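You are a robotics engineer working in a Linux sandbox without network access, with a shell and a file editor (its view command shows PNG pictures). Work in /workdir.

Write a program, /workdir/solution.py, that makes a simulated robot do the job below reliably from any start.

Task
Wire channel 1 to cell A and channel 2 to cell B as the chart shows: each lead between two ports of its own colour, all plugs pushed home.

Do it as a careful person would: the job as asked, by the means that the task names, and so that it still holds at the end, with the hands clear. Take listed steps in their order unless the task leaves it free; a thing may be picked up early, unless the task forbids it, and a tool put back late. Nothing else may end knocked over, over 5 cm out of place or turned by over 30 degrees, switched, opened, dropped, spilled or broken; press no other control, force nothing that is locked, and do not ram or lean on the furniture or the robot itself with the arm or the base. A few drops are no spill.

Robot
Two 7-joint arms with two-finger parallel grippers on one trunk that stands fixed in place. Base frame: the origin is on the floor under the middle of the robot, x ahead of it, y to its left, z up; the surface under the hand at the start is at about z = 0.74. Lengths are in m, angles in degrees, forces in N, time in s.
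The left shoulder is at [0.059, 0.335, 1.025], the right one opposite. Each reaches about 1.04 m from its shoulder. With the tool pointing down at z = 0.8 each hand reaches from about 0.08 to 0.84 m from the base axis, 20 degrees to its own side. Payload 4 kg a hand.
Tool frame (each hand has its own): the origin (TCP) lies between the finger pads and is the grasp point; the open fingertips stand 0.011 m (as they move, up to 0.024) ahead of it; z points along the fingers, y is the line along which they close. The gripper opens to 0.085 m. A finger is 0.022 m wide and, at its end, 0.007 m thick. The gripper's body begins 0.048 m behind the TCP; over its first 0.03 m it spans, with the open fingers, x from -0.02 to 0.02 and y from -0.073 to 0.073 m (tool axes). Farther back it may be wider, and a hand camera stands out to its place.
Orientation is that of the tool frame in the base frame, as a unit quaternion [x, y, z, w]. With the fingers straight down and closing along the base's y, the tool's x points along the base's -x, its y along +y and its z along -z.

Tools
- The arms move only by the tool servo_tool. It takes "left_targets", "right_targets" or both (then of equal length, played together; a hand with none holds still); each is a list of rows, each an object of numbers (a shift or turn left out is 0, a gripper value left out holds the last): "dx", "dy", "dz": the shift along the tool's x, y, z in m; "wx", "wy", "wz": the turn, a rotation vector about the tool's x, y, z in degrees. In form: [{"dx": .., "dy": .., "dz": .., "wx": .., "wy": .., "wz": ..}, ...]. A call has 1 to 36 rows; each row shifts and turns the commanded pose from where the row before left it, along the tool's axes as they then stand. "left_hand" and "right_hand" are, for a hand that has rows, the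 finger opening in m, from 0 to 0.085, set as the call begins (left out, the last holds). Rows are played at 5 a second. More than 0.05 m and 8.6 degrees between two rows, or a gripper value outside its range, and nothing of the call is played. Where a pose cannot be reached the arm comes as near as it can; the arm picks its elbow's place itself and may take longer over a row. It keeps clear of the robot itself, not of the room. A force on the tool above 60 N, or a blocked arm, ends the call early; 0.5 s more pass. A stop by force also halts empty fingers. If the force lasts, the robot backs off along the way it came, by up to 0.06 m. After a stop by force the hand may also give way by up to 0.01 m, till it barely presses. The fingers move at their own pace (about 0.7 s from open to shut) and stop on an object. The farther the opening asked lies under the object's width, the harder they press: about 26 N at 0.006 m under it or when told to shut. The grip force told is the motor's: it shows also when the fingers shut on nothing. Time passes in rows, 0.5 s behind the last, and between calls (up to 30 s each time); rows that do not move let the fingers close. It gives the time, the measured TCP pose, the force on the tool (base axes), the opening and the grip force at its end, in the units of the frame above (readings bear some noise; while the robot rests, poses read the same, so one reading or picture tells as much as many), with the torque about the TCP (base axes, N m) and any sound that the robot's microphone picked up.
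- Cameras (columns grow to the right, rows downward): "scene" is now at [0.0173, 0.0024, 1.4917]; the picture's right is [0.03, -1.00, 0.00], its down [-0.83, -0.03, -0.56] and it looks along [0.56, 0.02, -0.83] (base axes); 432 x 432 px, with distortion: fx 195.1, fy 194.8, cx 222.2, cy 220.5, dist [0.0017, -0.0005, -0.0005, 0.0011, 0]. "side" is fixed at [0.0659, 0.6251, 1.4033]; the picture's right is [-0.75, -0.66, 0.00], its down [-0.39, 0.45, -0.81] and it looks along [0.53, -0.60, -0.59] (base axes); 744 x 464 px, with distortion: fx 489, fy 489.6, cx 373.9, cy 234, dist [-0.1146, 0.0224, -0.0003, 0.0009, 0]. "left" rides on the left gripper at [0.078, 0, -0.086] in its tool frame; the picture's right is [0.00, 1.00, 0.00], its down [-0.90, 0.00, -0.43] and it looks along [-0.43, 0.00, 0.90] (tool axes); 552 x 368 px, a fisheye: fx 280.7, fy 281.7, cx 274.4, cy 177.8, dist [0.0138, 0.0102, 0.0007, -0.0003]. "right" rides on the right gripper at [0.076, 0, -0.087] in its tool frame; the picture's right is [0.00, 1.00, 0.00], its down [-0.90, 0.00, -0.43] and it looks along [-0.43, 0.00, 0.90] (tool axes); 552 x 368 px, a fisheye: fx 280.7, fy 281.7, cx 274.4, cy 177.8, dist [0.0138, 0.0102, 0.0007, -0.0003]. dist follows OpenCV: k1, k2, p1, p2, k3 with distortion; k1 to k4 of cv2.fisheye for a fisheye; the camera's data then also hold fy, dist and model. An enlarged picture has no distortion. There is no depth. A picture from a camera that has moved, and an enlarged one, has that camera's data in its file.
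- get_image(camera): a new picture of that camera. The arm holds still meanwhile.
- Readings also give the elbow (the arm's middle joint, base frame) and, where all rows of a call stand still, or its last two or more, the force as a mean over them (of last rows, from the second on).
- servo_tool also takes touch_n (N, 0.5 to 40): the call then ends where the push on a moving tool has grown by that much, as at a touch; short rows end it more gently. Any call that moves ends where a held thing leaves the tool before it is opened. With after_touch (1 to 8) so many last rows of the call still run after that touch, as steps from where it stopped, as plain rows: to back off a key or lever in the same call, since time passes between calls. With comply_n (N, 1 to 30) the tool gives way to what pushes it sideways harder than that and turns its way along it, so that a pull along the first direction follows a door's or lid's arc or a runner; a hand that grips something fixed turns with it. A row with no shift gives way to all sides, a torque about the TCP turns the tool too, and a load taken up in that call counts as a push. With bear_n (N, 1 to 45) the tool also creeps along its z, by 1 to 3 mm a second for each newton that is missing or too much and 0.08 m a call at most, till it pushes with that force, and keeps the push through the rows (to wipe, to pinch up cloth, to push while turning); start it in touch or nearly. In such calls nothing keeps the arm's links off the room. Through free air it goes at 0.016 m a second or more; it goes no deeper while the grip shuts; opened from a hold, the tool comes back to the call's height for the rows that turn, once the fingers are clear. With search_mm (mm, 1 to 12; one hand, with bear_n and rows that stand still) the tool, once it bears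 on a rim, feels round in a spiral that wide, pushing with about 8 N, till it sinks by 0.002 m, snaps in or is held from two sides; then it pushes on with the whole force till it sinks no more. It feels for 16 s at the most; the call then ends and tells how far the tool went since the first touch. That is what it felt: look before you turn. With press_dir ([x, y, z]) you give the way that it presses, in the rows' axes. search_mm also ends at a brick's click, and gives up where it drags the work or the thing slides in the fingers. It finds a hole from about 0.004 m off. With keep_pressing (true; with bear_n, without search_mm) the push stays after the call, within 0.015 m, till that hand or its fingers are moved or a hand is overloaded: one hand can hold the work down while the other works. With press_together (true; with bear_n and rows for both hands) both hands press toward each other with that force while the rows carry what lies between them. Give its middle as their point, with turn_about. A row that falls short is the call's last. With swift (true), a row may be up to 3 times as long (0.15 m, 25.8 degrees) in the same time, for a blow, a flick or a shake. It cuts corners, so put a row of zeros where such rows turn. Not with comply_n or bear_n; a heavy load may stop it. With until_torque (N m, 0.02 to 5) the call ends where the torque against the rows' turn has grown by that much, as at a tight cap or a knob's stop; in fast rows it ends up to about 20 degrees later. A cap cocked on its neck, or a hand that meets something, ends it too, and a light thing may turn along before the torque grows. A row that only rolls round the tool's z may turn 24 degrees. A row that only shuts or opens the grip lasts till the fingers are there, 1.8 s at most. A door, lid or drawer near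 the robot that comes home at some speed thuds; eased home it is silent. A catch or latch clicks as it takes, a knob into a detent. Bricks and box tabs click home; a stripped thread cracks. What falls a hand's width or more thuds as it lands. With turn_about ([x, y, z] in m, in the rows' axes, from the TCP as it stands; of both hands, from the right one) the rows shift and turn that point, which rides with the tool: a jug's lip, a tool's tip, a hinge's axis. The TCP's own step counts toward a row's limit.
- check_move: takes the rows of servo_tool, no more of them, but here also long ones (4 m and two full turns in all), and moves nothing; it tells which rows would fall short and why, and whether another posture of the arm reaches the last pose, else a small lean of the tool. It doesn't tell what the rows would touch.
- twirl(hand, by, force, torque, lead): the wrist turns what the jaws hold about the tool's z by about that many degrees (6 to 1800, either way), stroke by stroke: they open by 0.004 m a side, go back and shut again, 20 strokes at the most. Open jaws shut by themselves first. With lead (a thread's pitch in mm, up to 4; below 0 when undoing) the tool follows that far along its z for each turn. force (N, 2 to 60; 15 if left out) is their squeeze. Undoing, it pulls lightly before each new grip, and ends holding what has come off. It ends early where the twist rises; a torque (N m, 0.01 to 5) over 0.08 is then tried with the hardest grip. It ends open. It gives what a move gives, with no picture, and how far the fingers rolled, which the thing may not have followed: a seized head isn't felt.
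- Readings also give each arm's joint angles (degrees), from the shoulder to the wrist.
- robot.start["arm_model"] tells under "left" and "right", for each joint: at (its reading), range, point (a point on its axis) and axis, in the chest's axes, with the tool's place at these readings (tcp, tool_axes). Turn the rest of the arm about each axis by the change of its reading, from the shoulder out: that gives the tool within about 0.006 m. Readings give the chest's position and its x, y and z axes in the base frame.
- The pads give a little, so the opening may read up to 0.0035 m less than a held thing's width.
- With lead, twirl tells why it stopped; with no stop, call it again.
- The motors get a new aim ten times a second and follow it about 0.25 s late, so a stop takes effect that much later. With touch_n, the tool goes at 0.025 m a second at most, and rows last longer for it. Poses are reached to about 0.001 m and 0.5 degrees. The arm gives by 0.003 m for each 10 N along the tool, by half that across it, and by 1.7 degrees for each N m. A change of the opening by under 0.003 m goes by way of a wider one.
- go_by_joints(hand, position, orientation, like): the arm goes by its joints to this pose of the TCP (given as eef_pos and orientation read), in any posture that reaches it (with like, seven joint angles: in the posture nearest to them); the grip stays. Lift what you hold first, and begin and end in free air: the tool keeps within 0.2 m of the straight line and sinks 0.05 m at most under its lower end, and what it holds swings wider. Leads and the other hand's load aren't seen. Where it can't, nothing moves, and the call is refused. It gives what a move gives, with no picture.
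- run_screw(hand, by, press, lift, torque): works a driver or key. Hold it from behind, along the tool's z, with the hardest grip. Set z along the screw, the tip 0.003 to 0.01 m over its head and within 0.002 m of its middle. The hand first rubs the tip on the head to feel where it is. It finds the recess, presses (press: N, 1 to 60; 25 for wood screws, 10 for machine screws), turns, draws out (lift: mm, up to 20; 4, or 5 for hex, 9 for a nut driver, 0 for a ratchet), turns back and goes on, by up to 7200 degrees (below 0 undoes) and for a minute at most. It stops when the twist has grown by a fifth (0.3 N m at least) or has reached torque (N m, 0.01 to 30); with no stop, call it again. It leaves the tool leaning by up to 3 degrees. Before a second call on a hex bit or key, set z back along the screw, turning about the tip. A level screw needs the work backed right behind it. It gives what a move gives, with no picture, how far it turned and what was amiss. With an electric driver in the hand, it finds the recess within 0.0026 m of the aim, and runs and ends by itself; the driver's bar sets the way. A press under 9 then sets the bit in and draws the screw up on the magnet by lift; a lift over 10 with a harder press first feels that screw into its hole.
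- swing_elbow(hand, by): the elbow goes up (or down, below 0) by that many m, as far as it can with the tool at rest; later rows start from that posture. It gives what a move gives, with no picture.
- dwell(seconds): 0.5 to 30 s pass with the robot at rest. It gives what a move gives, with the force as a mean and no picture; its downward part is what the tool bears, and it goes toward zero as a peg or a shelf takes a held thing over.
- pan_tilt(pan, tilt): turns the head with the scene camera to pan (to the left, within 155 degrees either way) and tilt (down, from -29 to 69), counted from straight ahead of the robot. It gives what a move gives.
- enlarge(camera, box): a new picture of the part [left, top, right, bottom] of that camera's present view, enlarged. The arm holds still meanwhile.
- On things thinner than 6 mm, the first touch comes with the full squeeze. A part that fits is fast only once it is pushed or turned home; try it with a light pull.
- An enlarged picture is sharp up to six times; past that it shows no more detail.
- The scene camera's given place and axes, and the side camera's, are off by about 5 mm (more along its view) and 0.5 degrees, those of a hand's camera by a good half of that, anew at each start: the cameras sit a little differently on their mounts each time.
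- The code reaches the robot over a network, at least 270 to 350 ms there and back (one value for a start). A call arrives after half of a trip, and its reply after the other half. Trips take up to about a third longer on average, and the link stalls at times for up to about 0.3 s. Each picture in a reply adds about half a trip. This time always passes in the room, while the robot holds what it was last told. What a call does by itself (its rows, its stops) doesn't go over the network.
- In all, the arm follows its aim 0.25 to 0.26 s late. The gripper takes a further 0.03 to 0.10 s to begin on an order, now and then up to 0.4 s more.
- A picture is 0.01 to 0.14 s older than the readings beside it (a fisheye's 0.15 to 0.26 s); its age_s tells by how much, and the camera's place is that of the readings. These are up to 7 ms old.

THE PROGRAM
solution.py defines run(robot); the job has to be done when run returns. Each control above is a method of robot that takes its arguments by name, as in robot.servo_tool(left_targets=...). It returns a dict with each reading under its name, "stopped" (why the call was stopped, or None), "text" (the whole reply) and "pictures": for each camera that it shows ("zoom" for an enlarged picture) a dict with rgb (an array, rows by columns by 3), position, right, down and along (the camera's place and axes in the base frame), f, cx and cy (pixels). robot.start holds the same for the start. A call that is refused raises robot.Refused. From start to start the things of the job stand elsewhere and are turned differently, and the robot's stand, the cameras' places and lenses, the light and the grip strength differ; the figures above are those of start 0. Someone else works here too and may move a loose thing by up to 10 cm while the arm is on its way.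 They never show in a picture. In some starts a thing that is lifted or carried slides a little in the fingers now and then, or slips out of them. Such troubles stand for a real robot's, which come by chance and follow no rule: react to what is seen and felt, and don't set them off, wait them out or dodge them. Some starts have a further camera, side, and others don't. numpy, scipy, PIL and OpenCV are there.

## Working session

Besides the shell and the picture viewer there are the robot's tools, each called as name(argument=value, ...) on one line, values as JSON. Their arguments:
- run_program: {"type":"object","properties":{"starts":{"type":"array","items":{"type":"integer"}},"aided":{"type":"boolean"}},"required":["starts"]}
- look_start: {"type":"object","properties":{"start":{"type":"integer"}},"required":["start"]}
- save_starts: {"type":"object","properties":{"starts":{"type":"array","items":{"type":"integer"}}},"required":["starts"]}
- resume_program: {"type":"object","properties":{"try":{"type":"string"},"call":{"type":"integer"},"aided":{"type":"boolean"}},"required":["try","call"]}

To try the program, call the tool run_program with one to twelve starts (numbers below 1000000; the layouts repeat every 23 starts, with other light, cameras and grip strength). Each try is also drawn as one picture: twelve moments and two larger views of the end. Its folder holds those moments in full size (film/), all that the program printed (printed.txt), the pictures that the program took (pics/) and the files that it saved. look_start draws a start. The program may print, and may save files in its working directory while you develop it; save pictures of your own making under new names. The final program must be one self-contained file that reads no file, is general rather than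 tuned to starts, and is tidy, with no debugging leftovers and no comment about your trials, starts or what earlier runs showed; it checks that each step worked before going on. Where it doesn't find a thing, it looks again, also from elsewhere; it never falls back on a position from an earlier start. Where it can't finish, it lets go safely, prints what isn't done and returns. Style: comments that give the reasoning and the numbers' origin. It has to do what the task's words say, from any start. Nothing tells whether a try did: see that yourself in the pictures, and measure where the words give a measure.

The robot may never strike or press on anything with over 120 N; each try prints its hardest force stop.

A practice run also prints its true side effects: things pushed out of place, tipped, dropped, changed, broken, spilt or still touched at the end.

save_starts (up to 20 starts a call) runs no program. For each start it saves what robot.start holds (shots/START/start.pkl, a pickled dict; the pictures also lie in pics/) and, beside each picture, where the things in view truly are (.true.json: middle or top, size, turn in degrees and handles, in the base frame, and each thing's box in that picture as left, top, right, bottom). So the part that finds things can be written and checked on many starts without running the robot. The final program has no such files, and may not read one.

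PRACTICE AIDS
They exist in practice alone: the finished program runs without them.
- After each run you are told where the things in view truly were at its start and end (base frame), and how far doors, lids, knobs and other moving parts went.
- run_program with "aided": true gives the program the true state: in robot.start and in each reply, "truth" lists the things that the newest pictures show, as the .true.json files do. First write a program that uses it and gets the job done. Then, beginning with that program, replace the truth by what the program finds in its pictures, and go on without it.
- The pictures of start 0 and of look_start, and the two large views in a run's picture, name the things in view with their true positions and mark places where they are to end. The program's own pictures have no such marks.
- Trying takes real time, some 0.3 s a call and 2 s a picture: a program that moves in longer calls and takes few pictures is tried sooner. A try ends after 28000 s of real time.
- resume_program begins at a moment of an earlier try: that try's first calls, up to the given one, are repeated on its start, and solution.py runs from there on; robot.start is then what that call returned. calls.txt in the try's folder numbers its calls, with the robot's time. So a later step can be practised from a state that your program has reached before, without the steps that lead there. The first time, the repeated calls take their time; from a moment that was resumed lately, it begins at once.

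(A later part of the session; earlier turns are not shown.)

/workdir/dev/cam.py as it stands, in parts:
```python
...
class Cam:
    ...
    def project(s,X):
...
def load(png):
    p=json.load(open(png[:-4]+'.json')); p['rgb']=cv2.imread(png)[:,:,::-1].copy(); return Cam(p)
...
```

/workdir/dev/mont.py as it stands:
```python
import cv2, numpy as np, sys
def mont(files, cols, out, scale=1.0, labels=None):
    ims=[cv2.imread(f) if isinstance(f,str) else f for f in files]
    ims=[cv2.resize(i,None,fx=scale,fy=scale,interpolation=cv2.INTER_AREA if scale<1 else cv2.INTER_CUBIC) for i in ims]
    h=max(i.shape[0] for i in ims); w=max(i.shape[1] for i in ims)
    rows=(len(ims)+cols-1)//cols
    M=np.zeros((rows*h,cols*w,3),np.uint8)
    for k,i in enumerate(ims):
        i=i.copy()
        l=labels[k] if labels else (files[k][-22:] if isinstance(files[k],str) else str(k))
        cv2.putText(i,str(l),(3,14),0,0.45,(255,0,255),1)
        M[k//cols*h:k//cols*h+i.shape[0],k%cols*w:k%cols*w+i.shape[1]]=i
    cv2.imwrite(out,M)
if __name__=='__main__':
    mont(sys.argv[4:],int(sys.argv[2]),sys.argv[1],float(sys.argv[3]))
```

resume_program(try="004_start0", call=24, aided=true)

```text
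start 0: the program ran to its end; ended at 66 s after 24 calls; force stops 0; side effects: none; picture: runs/005_start0/film.png
truly, at the start (base frame, m): red patch lead middle [0.456, -0.055, 0.745]; red banana plug middle [0.536, 0.013, 0.746], turned -64.0 degrees; red banana plug middle [0.56, -0.005, 0.746], turned -57.0 degrees; green patch lead middle [0.45, 0.352, 0.743]; green banana plug middle [0.562, 0.341, 0.746], turned -107.0 degrees; green banana plug middle [0.55, 0.301, 0.746], turned -107.0 degrees; yellow patch lead middle [0.459, -0.068, 0.743]; yellow banana plug middle [0.581, -0.082, 0.746], turned -100.0 degrees; yellow banana plug middle [0.547, -0.117, 0.746], turned -99.0 degrees; red patch lead middle [0.395, 0.22, 0.743]; red banana plug middle [0.509, 0.228, 0.746], turned -97.0 degrees; red banana plug middle [0.501, 0.186, 0.746], turned -95.0 degrees; green patch lead middle [0.385, -0.179, 0.743]; green banana plug middle [0.498, -0.174, 0.746], turned -99.0 degrees; green banana plug middle [0.492, -0.215, 0.746], turned -99.0 degrees; yellow patch lead middle [0.465, 0.161, 0.743]
truly, at the end (base frame, m): red patch lead middle [0.456, -0.055, 0.745]; red banana plug middle [0.536, 0.013, 0.746], turned -64.0 degrees; red banana plug middle [0.56, -0.005, 0.746], turned -57.0 degrees; green patch lead middle [0.487, 0.258, 0.755]; green banana plug middle [0.569, 0.345, 0.746], turned -62.0 degrees; green banana plug middle [0.608, 0.235, 0.785], turned -90.0 degrees; yellow patch lead middle [0.459, -0.068, 0.743]; yellow banana plug middle [0.581, -0.082, 0.746], turned -100.0 degrees; yellow banana plug middle [0.547, -0.117, 0.746], turned -99.0 degrees; red patch lead middle [0.395, 0.22, 0.743]; red banana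 plug middle [0.509, 0.228, 0.746], turned -97.0 degrees; red banana plug middle [0.501, 0.186, 0.746], turned -95.0 degrees; green patch lead middle [0.385, -0.179, 0.743]; green banana plug middle [0.498, -0.174, 0.746], turned -99.0 degrees; green banana plug middle [0.492, -0.215, 0.746], turned -99.0 degrees; yellow patch lead middle [0.465, 0.161, 0.743]
left t 33.9 err [-0.1  1.3  0.8] [ 0.  -0.  -0.1] F [0.2, -0.4, 0.4] T [-0.01, -0.01, -0.03] w 0.012 25.7 None []
  still 38.4 [0.5971, 0.235, 0.8066] [-0.7, -0.2, -1.5] 0.012 25.5
['the left tool went since the first touch: [0.0116, -0.0002, 0.0006]', 'heard: snap', 'stopped in row 5 (left hand): it sank and bears again, or is held from two sides; the commanded pose is now the measured one']
  still 39.6 [0.5971, 0.235, 0.8066] [-0.3, 0.3, -0.6] 0.012 25.8
    [0.569, 0.345, 0.746] -62.0 90
    [0.608, 0.235, 0.785] -90.0 89
0 [0.5971, 0.2349, 0.8067] [-5.5, 1.2, 0.4] [0.01, 0.03, 0.05]
[]
1 [0.5972, 0.2349, 0.8068] [-9.5, 0.7, 2.6] [0.03, 0.06, 0.06]
[]
2 [0.5973, 0.2349, 0.8069] [-13.4, 1.2, 4.0] [0.04, 0.08, 0.06]
[]
3 [0.5973, 0.2349, 0.8069] [-15.9, 1.0, 4.6] [0.07, 0.02, 0.04]
[]
    [0.569, 0.345, 0.746] -62.0 90
    [0.608, 0.235, 0.786] -90.0 89
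0 [0.5973, 0.2349, 0.8068] [-14.3, 1.8, 5.7] [0.02, 0.06, 0.05]
[]
1 [0.5972, 0.2349, 0.8067] [-11.0, 1.4, 4.3] [0.05, 0.03, 0.06]
[]
2 [0.5972, 0.2349, 0.8067] [-6.8, -0.1, 1.1] [-0.02, 0.07, 0.06]
[]
3 [0.5971, 0.2348, 0.8066] [-0.2, 2.7, -0.5] [0.03, -0.01, 0.03]
[]
4 [0.597, 0.2349, 0.8065] [3.4, 1.1, -1.5] [0.02, -0.02, 0.04]
[]
5 [0.5969, 0.2349, 0.8064] [6.9, 1.0, -3.5] [0.03, -0.05, 0.06]
[]
6 [0.5961, 0.2348, 0.8066] [7.8, 1.5, -3.8] [0.03, -0.02, 0.01]
[]
    [0.569, 0.345, 0.746] -62.0 90
    [0.607, 0.235, 0.785] -90.0 90
  still 60.8 [0.5978, 0.2348, 0.8066] [-18.3, 3.0, 5.9] 0.012 26.0
[]
  still 63.3 [0.5978, 0.2347, 0.8066] [-0.2, -0.1, -0.2] 0.0281 0.1
left t 64.7 err [ 9.4  0.  -1.6] [-0.6 -0.9  0. ] F [-0.3, 0.4, -0.1] T [0.0, 0.04, -0.04] w 0.0281 0.1 None []
    [0.569, 0.345, 0.746] -62.0 90
    [0.608, 0.235, 0.785] -90.0 90
```

```bash
cd /workdir/dev
python3 - <<'E'
from cam import *
import json
for s in range(23):
    d=pickle.load(open(f'../shots/{s}/start.pkl','rb'))
    for h in ('left',):
        p=d['pictures'][h]; c=Cam(p)
        from scipy.spatial.transform import Rotation as Rot
        R=Rot.from_quat(d[h+'_orientation']).as_matrix()
        off=R.T@(c.o-d[h+'_eef_pos'])
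        T=json.load(open(f'../shots/{s}/pics/000_{h}.true.json'))['things']
        im=c.rgb.astype(float); v=im.min(2); m=v>np.percentile(v,80); w=np.median(im[m],0)
        n=np.clip(im/w*200,0,255).astype(np.uint8); hsv=cv2.cvtColor(n,cv2.COLOR_RGB2HSV_FULL)
        o={}
        for t in T:
            if 'plug' in t['name'] and 'box' in t:
                u,vv=np.round(c.project(np.array(t['centre'])+[0,0,0.002])).astype(int)
                if 0<=u<552 and 0<=vv<368: o.setdefault(t['name'][0],[]).append(hsv[vv,u].astype(float))
        for k in o:
            a=np.array(o[k]); a[:,0]=(a[:,0]*360/256+60)%360-60; o[k]=np.median(a,0).round().astype(int).tolist()
        print(s,(off*1000).round(1),(R.T@c.R[:,2]).round(3),p['f'],p['cx'],p['cy'],w,dict(sorted(o.items())))
E
```

```text
0 [ 78.5   0.5 -86.1] [-0.43   0.001  0.903] 280.7 274.4 177.8 [234. 231. 223.] {'g': [146, 128, 110], 'r': [1, 166, 184], 'y': [44, 182, 172]}
1 [ 77.4   0.6 -86.6] [-0.43   0.001  0.903] 280.7 274.4 177.8 [215. 213. 214.] {'g': [148, 140, 117], 'r': [0, 177, 180], 'y': [46, 194, 206]}
2 [ 76.    0.4 -86.9] [-0.429 -0.     0.903] 280.7 274.4 177.8 [210. 201. 193.] {'g': [147, 102, 134], 'r': [0, 168, 184], 'y': [45, 152, 202]}
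3 [ 76.7   0.8 -86.6] [-0.431 -0.     0.902] 280.7 274.4 177.8 [236. 233. 221.] {'g': [146, 112, 134], 'r': [1, 144, 176], 'y': [46, 126, 198]}
4 [ 76.6  -0.9 -86.8] [-0.43   0.002  0.903] 280.7 274.4 177.8 [196. 195. 192.] {'g': [148, 119, 130], 'r': [0, 164, 200], 'y': [44, 196, 210]}
5 [ 77.   -1.1 -86.4] [-0.432  0.001  0.902] 280.7 274.4 177.8 [196. 191. 182.] {'g': [147, 134, 126], 'r': [0, 168, 190], 'y': [45, 192, 196]}
6 [ 75.8   0.7 -86.7] [-0.43   0.     0.903] 280.7 274.4 177.8 [217. 207. 192.] {'g': [146, 132, 126], 'r': [0, 176, 194], 'y': [46, 186, 216]}
7 [ 75.5   0.  -86.7] [-0.431  0.     0.902] 280.7 274.4 177.8 [226. 213. 192.] {'g': [146, 152, 115], 'r': [1, 188, 183], 'y': [45, 198, 220]}
8 [ 75.7  -0.1 -86.6] [-0.429 -0.001  0.903] 280.7 274.4 177.8 [241. 230. 211.] {'g': [146, 102, 139], 'r': [3, 154, 177], 'y': [46, 76, 198]}
9 [ 76.6   0.5 -86.9] [-0.43  -0.     0.903] 280.7 274.4 177.8 [222. 218. 210.] {'g': [148, 158, 105], 'r': [1, 174, 180], 'y': [44, 203, 156]}
10 [ 77.3  -0.4 -86.5] [-0.429  0.002  0.903] 280.7 274.4 177.8 [241. 243. 242.] {'g': [141, 60, 142], 'r': [1, 134, 186], 'y': [44, 94, 192]}
11 [ 76.    0.7 -86.9] [-0.429 -0.     0.903] 280.7 274.4 177.8 [249. 249. 242.] {'g': [140, 87, 105], 'r': [1, 142, 164], 'y': [43, 182, 156]}
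12 [ 76.8   0.6 -86.5] [-0.43  -0.     0.903] 280.7 274.4 177.8 [253. 250. 239.] {'g': [143, 129, 127], 'r': [3, 168, 178], 'y': [46, 184, 162]}
13 [ 75.9  -0.9 -86.5] [-0.43  -0.001  0.903] 280.7 274.4 177.8 [240. 231. 215.] {'g': [145, 138, 120], 'r': [1, 180, 186], 'y': [46, 206, 200]}
14 [ 77.6  -0.2 -86.6] [-0.43  -0.002  0.903] 280.7 274.4 177.8 [175. 180. 177.] {'g': [148, 124, 130], 'r': [0, 146, 204], 'y': [44, 182, 224]}
15 [ 77.2   0.6 -86.6] [-0.43   0.002  0.903] 280.7 274.4 177.8 [240. 215. 192.] {'g': [145, 136, 116], 'r': [1, 176, 188], 'y': [45, 192, 179]}
16 [ 77.3   0.4 -86.6] [-0.431  0.002  0.902] 280.7 274.4 177.8 [222. 207. 185.] {'g': [143, 129, 118], 'r': [3, 178, 182], 'y': [46, 168, 214]}
17 [ 76.8  -1.2 -86.8] [-0.43  -0.     0.903] 280.7 274.4 177.8 [255. 255. 254.] {'g': [134, 121, 134], 'r': [5, 178, 181], 'y': [49, 162, 194]}
18 [ 75.9  -1.1 -86.6] [-0.43   0.001  0.903] 280.7 274.4 177.8 [217. 209. 205.] {'g': [149, 140, 122], 'r': [1, 156, 200], 'y': [42, 192, 186]}
19 [ 75.9  -1.3 -86.7] [-0.43  -0.     0.903] 280.7 274.4 177.8 [195. 192. 183.] {'g': [148, 126, 128], 'r': [1, 152, 148], 'y': [43, 202, 122]}
20 [ 76.4  -1.  -86.7] [-0.43   0.002  0.903] 280.7 274.4 177.8 [236. 231. 215.] {'g': [145, 118, 102], 'r': [1, 178, 146], 'y': [44, 210, 124]}
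21 [ 77.5   0.4 -86.7] [-0.43  -0.     0.903] 280.7 274.4 177.8 [248. 231. 211.] {'g': [144, 136, 123], 'r': [1, 182, 180], 'y': [44, 198, 184]}
22 [ 77.1  -0.4 -86.8] [-0.429 -0.001  0.903] 280.7 274.4 177.8 [224. 203. 182.] {'g': [143, 119, 112], 'r': [1, 174, 180], 'y': [42, 206, 144]}
```

```bash
cd /workdir/dev; cat > p1_base.py <<'E'
import numpy as np
import cv2
from scipy.optimize import least_squares
from scipy.spatial.transform import Rotation

UP = np.array([0.0, 0.0, 1.0])
TABLE_Z = 0.74
PORT_Z = TABLE_Z + 0.045
PORT_PITCH = 0.042
RING_R = 0.009
COLOURS = ("red", "green", "yellow")
HUES = {"red": (1, 17), "green": (145, 28), "yellow": (45, 13)}


def unit(v):
    return v / np.linalg.norm(v, axis=-1, keepdims=True)


def rot(axis, degrees):
    return Rotation.from_euler(axis, degrees, degrees=True).as_matrix()


def heading(yaw):
    return np.array([np.cos(np.radians(yaw)), np.sin(np.radians(yaw)), 0.0])


def wrap(degrees):
    return (degrees + 180) % 360 - 180


def tool_axes(yaw, tilt):
    """Tool pointing down, leant by `tilt` so that the fingers point toward `yaw`."""
    return rot("z", yaw) @ rot("y", 180 - tilt)


class View:
    """One picture with its camera model."""

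    def __init__(self, picture, tool_axes_now=None):
        self.rgb = np.asarray(picture["rgb"])
        self.given_origin = np.array(picture["position"], float)
        axes = np.array([picture["right"], picture["down"], picture["along"]], float).T
        self.given_axes = Rotation.from_matrix(axes).as_matrix()
        self.origin, self.axes = self.given_origin, self.given_axes
        self.focal = np.array([picture["f"], picture.get("fy", picture["f"])], float)
        self.centre = np.array([picture["cx"], picture["cy"]], float)
        self.fisheye = np.array(picture["dist"], float) if picture.get("model") == "fisheye" else None

    def correct(self, mount):
        """Apply a mounting error (shift, rotation vector; both in the camera's axes)."""
        self.origin = self.given_origin + self.given_axes @ mount[:3]
        self.axes = self.given_axes @ Rotation.from_rotvec(mount[3:6]).as_matrix()
        return self

    def project(self, points):
        local = (np.asarray(points) - self.origin) @ self.axes
        if self.fisheye is None:
            plane = local[..., :2] / np.maximum(local[..., 2:], 1e-3)
        else:
            radius = np.hypot(local[..., 0], local[..., 1]) + 1e-9
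            angle = np.arctan2(radius, local[..., 2])
            bent = angle * np.polyval([*self.fisheye[::-1], 1.0], angle ** 2)
            plane = local[..., :2] * (bent / radius)[..., None]
        return plane * self.focal + self.centre

    def rays(self, pixels):
        plane = (np.asarray(pixels, float) - self.centre) / self.focal
        if self.fisheye is not None:
            plane = cv2.fisheye.undistortPoints(
                plane.reshape(-1, 1, 2), np.eye(3), self.fisheye).reshape(plane.shape)
        return unit(np.concatenate([plane, np.ones_like(plane[..., :1])], -1) @ self.axes.T)

    def on_plane(self, pixels, point, normal):
        rays = self.rays(pixels)
        return self.origin + rays * (((point - self.origin) @ normal) / (rays @ normal))[..., None]

    def sample(self, image, points, outside=0):
        pixels = self.project(points).astype(np.float32)
        return cv2.remap(image, pixels[..., 0], pixels[..., 1], cv2.INTER_LINEAR, borderValue=outside)

    def classify(self, white):
        balanced = cv2.GaussianBlur(self.rgb.astype(np.float32), (0, 0), 0.6) / np.float32(white)
        hue, self.saturation, self.value = cv2.split(cv2.cvtColor(balanced, cv2.COLOR_RGB2HSV))
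        self.chroma = self.saturation * self.value
        self.masks = {colour: (np.abs(wrap(hue - mid)) < spread) & (self.saturation > 0.3) & (self.chroma > 0.075)
                      for colour, (mid, spread) in HUES.items()}
        return self


def table_white(rgb):
    darkest = rgb.min(axis=2)
    return np.median(rgb[darkest >= np.percentile(darkest, 80)], axis=0)


def ring_blobs(view):
    """Coloured blobs that could be port rings: (colour, place at port height)."""
    found = []
    for colour in COLOURS:
        count, labels, stats, centres = cv2.connectedComponentsWithStats(view.masks[colour].astype(np.uint8))
        for k in range(1, count):
            if stats[k, 4] < 15 or view.rays(centres[k])[2] > -0.15:
                continue
            place = view.on_plane(centres[k], PORT_Z * UP, UP)
            across = 2 * RING_R * view.focal[0] / np.linalg.norm(place - view.origin)
            if not 0.65 * across < stats[k, 2:4].max() < 1.6 * across or stats[k, 4] < 0.2 * across ** 2:
                continue
            left, top, wide, high = stats[k, :4]
            box = np.s_[max(top - 4, 0):top + high + 4, max(left - 4, 0):left + wide + 4]
            if np.median(view.value[box][labels[box] != k]) < 0.6:
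                found.append((colour, place))
    return found


PORT_ACROSS = np.array([0.273, 0.231, 0.189, 0.117, 0.075, 0.033])
PORT_ACROSS = np.r_[PORT_ACROSS, -PORT_ACROSS[::-1]]


def fit_row(blobs):
    places = np.array([place for _, place in blobs]).reshape(-1, 3)
    best = (0, None, None)
    for i, first in enumerate(places):
        for second in places[:i]:
            span = first - second
            if np.linalg.norm(span) < 0.15 or abs(span[0]) > 0.6 * abs(span[1]):
                continue
            left = unit(span) * np.sign(span[1])
            for offset in PORT_ACROSS:
                row = first + np.outer(PORT_ACROSS - offset, left)
                miss = np.linalg.norm(row[:, None] - places, axis=2).min(axis=1)
                score = np.maximum(0, 1 - (miss / 0.015) ** 2).sum()
                if score > best[0]:
                    best = (score, row, np.cross(left, UP))
    return best
E
cat > gather.py <<'E'
import pickle
def rows_between(p,R,p1,R1,n):
    rv=Rotation.from_matrix(R.T@R1).as_rotvec(degrees=True); out=[];Rk=R
    for k in range(n):
        d=Rk.T@(p1-p)/n; w=rv/n
        out.append(dict(zip(('dx','dy','dz','wx','wy','wz'),map(float,np.r_[d,w]))))
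        Rk=Rk@Rotation.from_rotvec(w,degrees=True).as_matrix()
    return out
def run(robot):
    log=[]; st={'last':robot.start}
    def pose(h): return np.array(st['last'][h+'_eef_pos']),Rotation.from_quat(st['last'][h+'_orientation']).as_matrix()
    def move(**T):
        n=1
        for h,(p1,R1) in T.items():
            p,R=pose(h); n=max(n,int(np.ceil(np.linalg.norm(p1-p)/0.04)),int(np.ceil(np.degrees(Rotation.from_matrix(R.T@R1).magnitude())/7)))
        st['last']=robot.servo_tool(**{h+'_targets':rows_between(*pose(h),p1,R1,n)+[dict(dx=0.)]*2 for h,(p1,R1) in T.items()})
        for h,(p1,R1) in T.items():
            e=np.linalg.norm(pose(h)[0]-p1)
            if e>0.005 or st['last']['stopped']: print(h,'err',e,st['last']['stopped'],st['last'][h+'_joint angles'])
    def look(h,tag,box=None):
        o=robot.get_image(camera=h) if box is None else robot.enlarge(camera=h,box=box)
        p=list(o['pictures'].values())[0]; log.append((tag,h,p,pose(h),o.get('truth'))); return View(p)
    move(left=(np.array([0.50,0.18,1.0]),tool_axes(0,25)),right=(np.array([0.50,-0.18,1.0]),tool_axes(0,25)))
    blobs=[]
    for h in ('left','right'):
        v=look(h,'first'); blobs+=ring_blobs(v.classify(table_white(v.rgb)))
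    score,row,n=fit_row(blobs); yaw=np.degrees(np.arctan2(n[1],n[0])); print('row',round(score,1),len(blobs),row.mean(0).round(3),round(yaw,1))
    log.append(('row',row,n))
    if score>6:
      side=np.cross(UP,n)
      for h,s in (('left',1),('right',-1)):
        o={'left':'right','right':'left'}[h]
        park=(np.array([0.45,-s*0.42,1.05]),tool_axes(0,0))
        mid=row.mean(0)+s*0.153*side
        for k,(dy,tilt,el,dist) in enumerate([(0,15,55,0.26),(-30,25,46,0.22),(0,42,30,0.20),(30,25,46,0.22)]):
            R=tool_axes(yaw+dy,tilt)
            cam=mid+dist*(UP*np.sin(np.radians(el))-heading(yaw+dy)*np.cos(np.radians(el)))
            T={h:(cam-R@[0.077,0,-0.0866],R)}
            if k==0: T[o]=park
            move(**T); look(h,'cal')
        R=tool_axes(yaw,5); cam=mid-0.19*n+UP*0.26
        move(**{h:(cam-R@[0.077,0,-0.0866],R)}); look(h,'survey',[96,0,456,240])
    pickle.dump(log,open('log.pkl','wb'))
E
cat p1_base.py gather.py > ../solution.py
```

```text
(no output)
```

run_program(starts=[0,7,10,15,17,20], aided=true)

```text
start 0: the program ran to its end; ended at 34 s after 23 calls; force stops 0; side effects: none; picture: runs/006_start0/film.png
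truly, at the start (base frame, m): red patch lead middle [0.456, -0.055, 0.745]; red banana plug middle [0.536, 0.013, 0.746], turned -64.0 degrees; red banana plug middle [0.56, -0.005, 0.746], turned -57.0 degrees; green patch lead middle [0.45, 0.352, 0.743]; green banana plug middle [0.562, 0.341, 0.746], turned -107.0 degrees; green banana plug middle [0.55, 0.301, 0.746], turned -107.0 degrees; yellow patch lead middle [0.459, -0.068, 0.743]; yellow banana plug middle [0.581, -0.082, 0.746], turned -100.0 degrees; yellow banana plug middle [0.547, -0.117, 0.746], turned -99.0 degrees; red patch lead middle [0.395, 0.22, 0.743]; red banana plug middle [0.509, 0.228, 0.746], turned -97.0 degrees; red banana plug middle [0.501, 0.186, 0.746], turned -95.0 degrees; green patch lead middle [0.385, -0.179, 0.743]; green banana plug middle [0.498, -0.174, 0.746], turned -99.0 degrees; green banana plug middle [0.492, -0.215, 0.746], turned -99.0 degrees; yellow patch lead middle [0.465, 0.161, 0.743]
truly, at the end (base frame, m): red patch lead middle [0.456, -0.055, 0.745]; red banana plug middle [0.536, 0.013, 0.746], turned -64.0 degrees; red banana plug middle [0.56, -0.005, 0.746], turned -57.0 degrees; green patch lead middle [0.45, 0.352, 0.743]; green banana plug middle [0.562, 0.341, 0.746], turned -107.0 degrees; green banana plug middle [0.55, 0.301, 0.746], turned -107.0 degrees; yellow patch lead middle [0.459, -0.068, 0.743]; yellow banana plug middle [0.581, -0.082, 0.746], turned -100.0 degrees; yellow banana plug middle [0.547, -0.117, 0.746], turned -99.0 degrees; red patch lead middle [0.395, 0.22, 0.743]; red banana plug middle [0.509, 0.228, 0.746], turned -97.0 degrees; red banana plug middle [0.501, 0.186, 0.746], turned -95.0 degrees; green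 patch lead middle [0.385, -0.179, 0.743]; green banana plug middle [0.498, -0.174, 0.746], turned -99.0 degrees; green banana plug middle [0.492, -0.215, 0.746], turned -99.0 degrees; yellow patch lead middle [0.465, 0.161, 0.743]
row 12.0 23 [0.611 0.044 0.785] 0.0

start 7: the program ran to its end; ended at 34 s after 23 calls; force stops 0; side effects: none; picture: runs/006_start7/film.png
truly, at the start (base frame, m): red patch lead middle [0.57, -0.017, 0.743]; red banana plug middle [0.676, 0.021, 0.746], turned -81.0 degrees; red banana plug middle [0.683, -0.02, 0.746], turned -81.0 degrees; green patch lead middle [0.577, 0.222, 0.743]; green banana plug middle [0.655, 0.303, 0.746], turned -58.0 degrees; green banana plug middle [0.679, 0.268, 0.746], turned -55.0 degrees; yellow patch lead middle [0.517, -0.121, 0.743]; yellow banana plug middle [0.615, -0.065, 0.746], turned -69.0 degrees; yellow banana plug middle [0.627, -0.106, 0.746], turned -74.0 degrees; red patch lead middle [0.525, 0.211, 0.745]; red banana plug middle [0.631, 0.209, 0.748], turned -104.0 degrees; red banana plug middle [0.635, 0.173, 0.746], turned -104.0 degrees; green patch lead middle [0.52, -0.202, 0.743]; green banana plug middle [0.62, -0.151, 0.746], turned -72.0 degrees; green banana plug middle [0.632, -0.189, 0.746], turned -77.0 degrees; yellow patch lead middle [0.532, 0.114, 0.743]
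truly, at the end (base frame, m): red patch lead middle [0.57, -0.017, 0.743]; red banana plug middle [0.676, 0.021, 0.746], turned -81.0 degrees; red banana plug middle [0.683, -0.02, 0.746], turned -81.0 degrees; green patch lead middle [0.577, 0.222, 0.743]; green banana plug middle [0.655, 0.303, 0.746], turned -58.0 degrees; green banana plug middle [0.679, 0.268, 0.746], turned -55.0 degrees; yellow patch lead middle [0.517, -0.121, 0.743]; yellow banana plug middle [0.615, -0.065, 0.746], turned -69.0 degrees; yellow banana plug middle [0.627, -0.106, 0.746], turned -74.0 degrees; red patch lead middle [0.525, 0.211, 0.745]; red banana plug middle [0.631, 0.209, 0.748], turned -104.0 degrees; red banana plug middle [0.635, 0.173, 0.746], turned -104.0 degrees; green patch lead middle [0.52, -0.202, 0.743]; green banana plug middle [0.62, -0.151, 0.746], turned -72.0 degrees; green banana plug middle [0.632, -0.189, 0.746], turned -77.0 degrees; yellow patch lead middle [0.532, 0.114, 0.743]
row 11.9 26 [0.718 0.046 0.785] -0.1

start 10: the program ran to its end; ended at 36 s after 23 calls; force stops 0; side effects: none; picture: runs/006_start10/film.png
truly, at the start (base frame, m): red patch lead middle [0.484, 0.029, 0.743]; red banana plug middle [0.582, 0.084, 0.746], turned -71.0 degrees; red banana plug middle [0.596, 0.044, 0.746], turned -71.0 degrees; green patch lead middle [0.515, 0.379, 0.743]; green banana plug middle [0.626, 0.4, 0.746], turned -90.0 degrees; green banana plug middle [0.626, 0.358, 0.746], turned -90.0 degrees; yellow patch lead middle [0.482, -0.062, 0.743]; yellow banana plug middle [0.59, -0.033, 0.746], turned -86.0 degrees; yellow banana plug middle [0.593, -0.075, 0.746], turned -86.0 degrees; red patch lead middle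 [0.458, 0.238, 0.744]; red banana plug middle [0.565, 0.273, 0.746], turned -82.0 degrees; red banana plug middle [0.57, 0.23, 0.746], turned -84.0 degrees; green patch lead middle [0.431, -0.148, 0.743]; green banana plug middle [0.539, -0.115, 0.746], turned -84.0 degrees; green banana plug middle [0.543, -0.157, 0.746], turned -84.0 degrees; yellow patch lead middle [0.519, 0.202, 0.743]
truly, at the end (base frame, m): red patch lead middle [0.484, 0.029, 0.743]; red banana plug middle [0.582, 0.084, 0.746], turned -71.0 degrees; red banana plug middle [0.596, 0.044, 0.746], turned -71.0 degrees; green patch lead middle [0.515, 0.379, 0.743]; green banana plug middle [0.626, 0.4, 0.746], turned -90.0 degrees; green banana plug middle [0.626, 0.358, 0.746], turned -90.0 degrees; yellow patch lead middle [0.482, -0.062, 0.743]; yellow banana plug middle [0.59, -0.033, 0.746], turned -86.0 degrees; yellow banana plug middle [0.593, -0.075, 0.746], turned -86.0 degrees; red patch lead middle [0.458, 0.238, 0.744]; red banana plug middle [0.565, 0.273, 0.746], turned -82.0 degrees; red banana plug middle [0.57, 0.23, 0.746], turned -84.0 degrees; green patch lead middle [0.431, -0.148, 0.743]; green banana plug middle [0.539, -0.115, 0.746], turned -84.0 degrees; green banana plug middle [0.543, -0.157, 0.746], turned -84.0 degrees; yellow patch lead middle [0.519, 0.202, 0.743]
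row 11.6 25 [0.667 0.096 0.785] -0.1
right err 0.0053196064770662434 None [8.7, 44.1, -40.5, 74.6, 41.4, 62.7, 124.6]

start 15: the program ran to its end; ended at 35 s after 23 calls; force stops 0; side effects: none; picture: runs/006_start15/film.png
truly, at the start (base frame, m): red patch lead middle [0.498, -0.022, 0.743]; red banana plug middle [0.61, -0.012, 0.746], turned -96.0 degrees; red banana plug middle [0.606, -0.054, 0.746], turned -96.0 degrees; green patch lead middle [0.526, 0.294, 0.743]; green banana plug middle [0.633, 0.258, 0.746], turned -119.0 degrees; green banana plug middle [0.613, 0.222, 0.746], turned -119.0 degrees; yellow patch lead middle [0.591, -0.165, 0.745]; yellow banana plug middle [0.692, -0.117, 0.746], turned -75.0 degrees; yellow banana plug middle [0.703, -0.158, 0.746], turned -75.0 degrees; red patch lead middle [0.56, 0.152, 0.743]; red banana plug middle [0.673, 0.156, 0.746], turned -99.0 degrees; red banana plug middle [0.667, 0.114, 0.746], turned -99.0 degrees; green patch lead middle [0.464, -0.169, 0.742]; green banana plug middle [0.575, -0.149, 0.746], turned -91.0 degrees; green banana plug middle [0.574, -0.191, 0.746], turned -91.0 degrees; yellow patch lead middle [0.573, 0.017, 0.743]
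truly, at the end (base frame, m): red patch lead middle [0.498, -0.022, 0.743]; red banana plug middle [0.61, -0.012, 0.746], turned -96.0 degrees; red banana plug middle [0.606, -0.054, 0.746], turned -96.0 degrees; green patch lead middle [0.526, 0.294, 0.743]; green banana plug middle [0.633, 0.258, 0.746], turned -119.0 degrees; green banana plug middle [0.613, 0.222, 0.746], turned -119.0 degrees; yellow patch lead middle [0.591, -0.165, 0.745]; yellow banana plug middle [0.692, -0.117, 0.746], turned -75.0 degrees; yellow banana plug middle [0.703, -0.158, 0.746], turned -75.0 degrees; red patch lead middle [0.56, 0.152, 0.743]; red banana plug middle [0.673, 0.156, 0.746], turned -99.0 degrees; red banana plug middle [0.667, 0.114, 0.746], turned -99.0 degrees; green patch lead middle [0.464, -0.169, 0.742]; green banana plug middle [0.575, -0.149, 0.746], turned -91.0 degrees; green banana plug middle [0.574, -0.191, 0.746], turned -91.0 degrees; yellow patch lead middle [0.573, 0.017, 0.743]
row 11.9 24 [ 0.716 -0.006  0.785] -0.0

start 17: the program ran to its end; ended at 35 s after 23 calls; force stops 0; side effects: none; picture: runs/006_start17/film.png
truly, at the start (base frame, m): red patch lead middle [0.526, -0.12, 0.743]; red banana plug middle [0.636, -0.142, 0.746], turned -112.0 degrees; red banana plug middle [0.62, -0.181, 0.746], turned -112.0 degrees; green patch lead middle [0.52, 0.112, 0.743]; green banana plug middle [0.631, 0.142, 0.746], turned -81.0 degrees; green banana plug middle [0.629, 0.103, 0.746], turned -82.0 degrees; yellow patch lead middle [0.48, -0.25, 0.743]; yellow banana plug middle [0.589, -0.223, 0.746], turned -87.0 degrees; yellow banana plug middle [0.592, -0.265, 0.746], turned -87.0 degrees; red patch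 lead middle [0.508, 0.056, 0.743]; red banana plug middle [0.614, 0.045, 0.746], turned -111.0 degrees; red banana plug middle [0.613, 0.005, 0.746], turned -106.0 degrees; green patch lead middle [0.51, -0.41, 0.743]; green banana plug middle [0.606, -0.35, 0.746], turned -68.0 degrees; green banana plug middle [0.621, -0.389, 0.746], turned -68.0 degrees; yellow patch lead middle [0.479, -0.039, 0.743]
truly, at the end (base frame, m): red patch lead middle [0.526, -0.12, 0.743]; red banana plug middle [0.636, -0.142, 0.746], turned -112.0 degrees; red banana plug middle [0.62, -0.181, 0.746], turned -112.0 degrees; green patch lead middle [0.52, 0.112, 0.743]; green banana plug middle [0.631, 0.142, 0.746], turned -81.0 degrees; green banana plug middle [0.629, 0.103, 0.746], turned -82.0 degrees; yellow patch lead middle [0.48, -0.25, 0.743]; yellow banana plug middle [0.589, -0.223, 0.746], turned -87.0 degrees; yellow banana plug middle [0.592, -0.265, 0.746], turned -87.0 degrees; red patch lead middle [0.508, 0.056, 0.743]; red banana plug middle [0.614, 0.045, 0.746], turned -111.0 degrees; red banana plug middle [0.613, 0.005, 0.746], turned -106.0 degrees; green patch lead middle [0.51, -0.41, 0.743]; green banana plug middle [0.606, -0.35, 0.746], turned -68.0 degrees; green banana plug middle [0.621, -0.389, 0.746], turned -68.0 degrees; yellow patch lead middle [0.479, -0.039, 0.743]
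row 11.8 28 [ 0.668 -0.099  0.785] -0.1

start 20: the program ran to its end; ended at 34 s after 23 calls; force stops 0; side effects: none; picture: runs/006_start20/film.png
truly, at the start (base frame, m): red patch lead middle [0.391, -0.03, 0.744]; red banana plug middle [0.502, -0.043, 0.75], turned -111.0 degrees; red banana plug middle [0.493, -0.074, 0.746], turned -101.0 degrees; green patch lead middle [0.481, 0.287, 0.743]; green banana plug middle [0.591, 0.263, 0.746], turned -113.0 degrees; green banana plug middle [0.575, 0.225, 0.746], turned -113.0 degrees; yellow patch lead middle [0.472, -0.06, 0.743]; yellow banana plug middle [0.583, -0.055, 0.746], turned -93.0 degrees; yellow banana plug middle [0.58, -0.096, 0.746], turned -99.0 degrees; red patch lead middle [0.402, 0.161, 0.743]; red banana plug middle [0.513, 0.141, 0.746], turned -111.0 degrees; red banana plug middle [0.497, 0.101, 0.746], turned -111.0 degrees; green patch lead middle [0.435, -0.212, 0.743]; green banana plug middle [0.547, -0.226, 0.746], turned -108.0 degrees; green banana plug middle [0.533, -0.266, 0.746], turned -108.0 degrees; yellow patch lead middle [0.477, 0.014, 0.744]
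truly, at the end (base frame, m): red patch lead middle [0.391, -0.03, 0.744]; red banana plug middle [0.502, -0.043, 0.75], turned -111.0 degrees; red banana plug middle [0.493, -0.074, 0.746], turned -101.0 degrees; green patch lead middle [0.481, 0.287, 0.743]; green banana plug middle [0.591, 0.263, 0.746], turned -113.0 degrees; green banana plug middle [0.575, 0.225, 0.746], turned -113.0 degrees; yellow patch lead middle [0.472, -0.06, 0.743]; yellow banana plug middle [0.583, -0.055, 0.746], turned -93.0 degrees; yellow banana plug middle [0.58, -0.096, 0.746], turned -99.0 degrees; red patch lead middle [0.402, 0.161, 0.743]; red banana plug middle [0.513, 0.141, 0.746], turned -111.0 degrees; red banana plug middle [0.497, 0.101, 0.746], turned -111.0 degrees; green patch lead middle [0.435, -0.212, 0.743]; green banana plug middle [0.547, -0.226, 0.746], turned -108.0 degrees; green banana plug middle [0.533, -0.266, 0.746], turned -108.0 degrees; yellow patch lead middle [0.477, 0.014, 0.744]
row 11.9 24 [ 0.619 -0.008  0.785] -0.2
```

```bash
cd /workdir; ls runs
```

```text
003_start0
004_start0
005_start0
006_start0
006_start10
006_start15
006_start17
006_start20
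006_start7
```

```bash
cd /workdir/dev; cat > t_ba.py <<'E'
exec(open('p1_base.py').read())
import pickle,sys,glob
def ring_centre(view,guess,n,reach=0.022):
    side=np.cross(UP,n); res=0.0004
    g=np.arange(-reach,reach+1e-9,res)
    grid=guess+g[None,:,None]*side+g[:,None,None]*UP
    best=None
    chroma=view.sample(view.chroma,grid)
    for colour in COLOURS:
        m=view.sample(view.masks[colour].astype(np.float32),grid)>0.5
        if m.sum()*res**2<1e-4: continue
        m&=chroma>0.55*np.percentile(chroma[m],75)
        for c in cv2.findContours(m.astype(np.uint8),cv2.RETR_EXTERNAL,cv2.CHAIN_APPROX_NONE)[0]:
            if len(c)<60: continue
            (u,v),axes,_=cv2.fitEllipse(c)
            axes=np.array(axes)*res/2
            if np.abs(axes-RING_R).max()<0.0013 and abs(cv2.contourArea(c)*res**2/(np.pi*axes.prod())-1)<0.03:
                p=guess+(u*res-reach)*side+(v*res-reach)*UP
                best=(colour,view.project(p),axes)
    return best
for f in sorted(glob.glob('../runs/006_*/log.pkl')):
    log=pickle.load(open(f,'rb')); _,row,n=[l for l in log if l[0]=='row'][0]
    for h in ('left','right'):
        L=[l for l in log if l[0] in('cal','first') and l[1]==h]
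        white=table_white(L[0][2]['rgb'])
        V=[View(l[2]).classify(white) for l in L]
        idx=range(0,6) if h=='left' else range(6,12)
        obs=[]
        for i,v in enumerate(V):
            for k,j in enumerate(idx):
                r=ring_centre(v,row[j],n)
                if r: obs.append((i,k,r[1],r[0]))
        def res(x,fs):
            for v in V: v.correct(x[:6])
            P=x[7:].reshape(-1,3)
            return np.concatenate([(V[i].project(P[k])-V[i].centre)*(1+fs*x[6])+V[i].centre-uv for i,k,uv,_ in obs]+[x[:3]/0.004*0.2,x[3:6]/0.007*0.2,[x[6]]])
        for fs in (0,1):
            s=least_squares(res,np.r_[np.zeros(7),row[list(idx)].ravel()],args=(fs,),x_scale=0.001)
            P=s.x[7:].reshape(-1,3)
            print(f[12:-8],h[0],len(obs),'rms %.2f'%np.sqrt(np.mean(s.fun**2)),(s.x[:3]*1000).round(1),np.degrees(s.x[3:6]).round(2),'f %.4f'%s.x[6],'x',(P[:,0].mean()*1000).round(1),(P[:,0].std()*1000).round(2),'z',(P[:,2].mean()*1000).round(1),(P[:,2].std()*1000).round(2),'dy',(-np.diff(P[:,1])*1000).round(1), 'y',round((P[:,1].mean()-(0.153 if h=='left' else -0.153))*1000,1))
E
python3 t_ba.py; cd ../runs/006_start17/pics;  python3 ../../../dev/mont.py ../../../dev/m.png 4 0.8 $(ls *.png | grep -v ^000)
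```

```text
start0 l 30 rms 0.07 [0.5 5.6 2.7] [-0.09  0.26  0.12] f -0.0000 x 619.4 0.11 z 785.4 0.07 dy [42.  42.  73.  42.  41.8] y 46.4
start0 l 30 rms 0.07 [0.6 5.2 3. ] [-0.15  0.24  0.1 ] f -0.0041 x 619.3 0.1 z 785.2 0.07 dy [42.2 42.1 73.2 42.1 42. ] y 46.4
start0 r 29 rms 0.11 [-1.3  1.3 -4.2] [-0.06 -0.03 -0.26] f 0.0000 x 619.9 0.11 z 783.9 0.16 dy [42.4 42.1 73.3 42.1 42. ] y 45.6
start0 r 29 rms 0.11 [-0.9  1.  -3.6] [-0.11 -0.11 -0.28] f -0.0045 x 619.8 0.15 z 783.7 0.21 dy [42.4 42.2 73.4 42.3 42.1] y 45.6
start10 l 29 rms 0.14 [ 1.7  3.2 -2.6] [-0.31  0.17 -0.45] f 0.0000 x 669.2 0.19 z 784.4 0.12 dy [42.1 42.  73.1 42.1 42. ] y 95.6
start10 l 29 rms 0.12 [ 0.9  3.5 -3.6] [-0.26  0.34 -0.36] f 0.0102 x 669.3 0.25 z 784.6 0.28 dy [41.9 41.8 72.7 41.7 41.6] y 95.6
start10 r 30 rms 0.08 [ 0.3  2.7 -0.7] [ 0.08 -0.27 -0.07] f -0.0000 x 669.4 0.14 z 784.9 0.11 dy [42.2 42.1 73.2 42.  42. ] y 94.7
start10 r 30 rms 0.08 [ 0.   2.7 -1. ] [ 0.1  -0.21 -0.06] f 0.0023 x 669.4 0.11 z 785.0 0.14 dy [42.2 42.1 73.1 42.  42. ] y 94.8
start15 l 29 rms 0.17 [-2.9 -1.9  3.4] [-0.16  0.26 -0.06] f -0.0000 x 719.4 0.52 z 784.4 0.09 dy [42.2 42.2 73.3 42.3 42.3] y -3.6
start15 l 29 rms 0.16 [-3.2 -1.8  3.8] [-0.13  0.33  0.01] f -0.0079 x 719.3 0.54 z 784.3 0.16 dy [42.5 42.5 73.8 42.6 42.5] y -3.6
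start15 r 30 rms 0.14 [ 0.7 -0.4 -1.6] [-0.27  0.02  0.41] f -0.0000 x 719.8 0.27 z 784.1 0.34 dy [42.7 42.1 73.3 42.1 42. ] y -4.2
start15 r 30 rms 0.14 [ 0.8 -0.4 -1.6] [-0.26  0.01  0.4 ] f -0.0013 x 719.8 0.27 z 784.1 0.33 dy [42.7 42.1 73.4 42.1 42. ] y -4.2
start17 l 26 rms 0.17 [ 1.1 -0.1  0.6] [-0.02  0.12 -0.02] f -0.0000 x 669.7 0.28 z 784.1 0.38 dy [42.  42.  73.  42.1 41.8] y -105.5
start17 l 26 rms 0.17 [ 0.8 -0.2  1.1] [-0.04  0.21 -0.01] f -0.0034 x 669.7 0.31 z 784.1 0.36 dy [42.1 42.1 73.1 42.1 41.8] y -105.5
start17 r 29 rms 0.09 [-4.3  1.1  0.1] [ 0.03 -0.25 -0.25] f -0.0000 x 669.0 0.08 z 785.0 0.43 dy [41.8 42.  72.8 41.8 41.5] y -106.4
start17 r 29 rms 0.09 [-4.3  1.1  0.1] [ 0.03 -0.25 -0.25] f 0.0002 x 669.0 0.08 z 785.0 0.43 dy [41.8 42.  72.7 41.8 41.5] y -106.4
start20 l 26 rms 0.12 [ 1.7  0.4 -1.5] [ 0.01  0.26 -0.27] f -0.0000 x 610.0 21.89 z 796.7 26.6 dy [ 41.9  41.7  72.9 -26.8 110.8] y 6.5
start20 l 26 rms 0.12 [ 1.5  0.1 -1.1] [-0.05  0.3  -0.23] f -0.0049 x 923.6 679.55 z 417.2 821.55 dy [   42.1    41.9    73.2  2180.1 -2095.8] y -361.3
start20 r 30 rms 0.12 [-0.   2.4  2.9] [-0.02  0.11 -0.02] f -0.0000 x 619.4 0.11 z 785.5 0.13 dy [42.  41.7 72.7 41.6 41.6] y -5.9
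start20 r 30 rms 0.12 [-0.2  3.   2.6] [0.08 0.16 0.  ] f 0.0076 x 619.6 0.08 z 785.9 0.09 dy [41.7 41.4 72.1 41.3 41.3] y -5.9
start7 l 30 rms 0.14 [-2.4 -0.7 -3.1] [-0.23  0.27 -0.38] f -0.0000 x 721.2 0.28 z 783.7 0.43 dy [42.2 42.  73.4 42.1 41.9] y 45.3
start7 l 30 rms 0.14 [-2.5 -0.8 -3.3] [-0.25  0.29 -0.36] f 0.0033 x 721.3 0.27 z 783.8 0.4 dy [42.1 41.8 73.2 42.  41.8] y 45.3
start7 r 30 rms 0.11 [ 0.1 -1.4  1.9] [-0.11  0.37 -0.18] f 0.0000 x 720.7 0.14 z 784.3 0.18 dy [42.3 42.  73.1 42.  41.9] y 44.2
start7 r 30 rms 0.11 [-0.  -1.4  1.7] [-0.11  0.4  -0.16] f 0.0018 x 720.8 0.13 z 784.3 0.21 dy [42.2 42.  73.  42.  41.8] y 44.2
```

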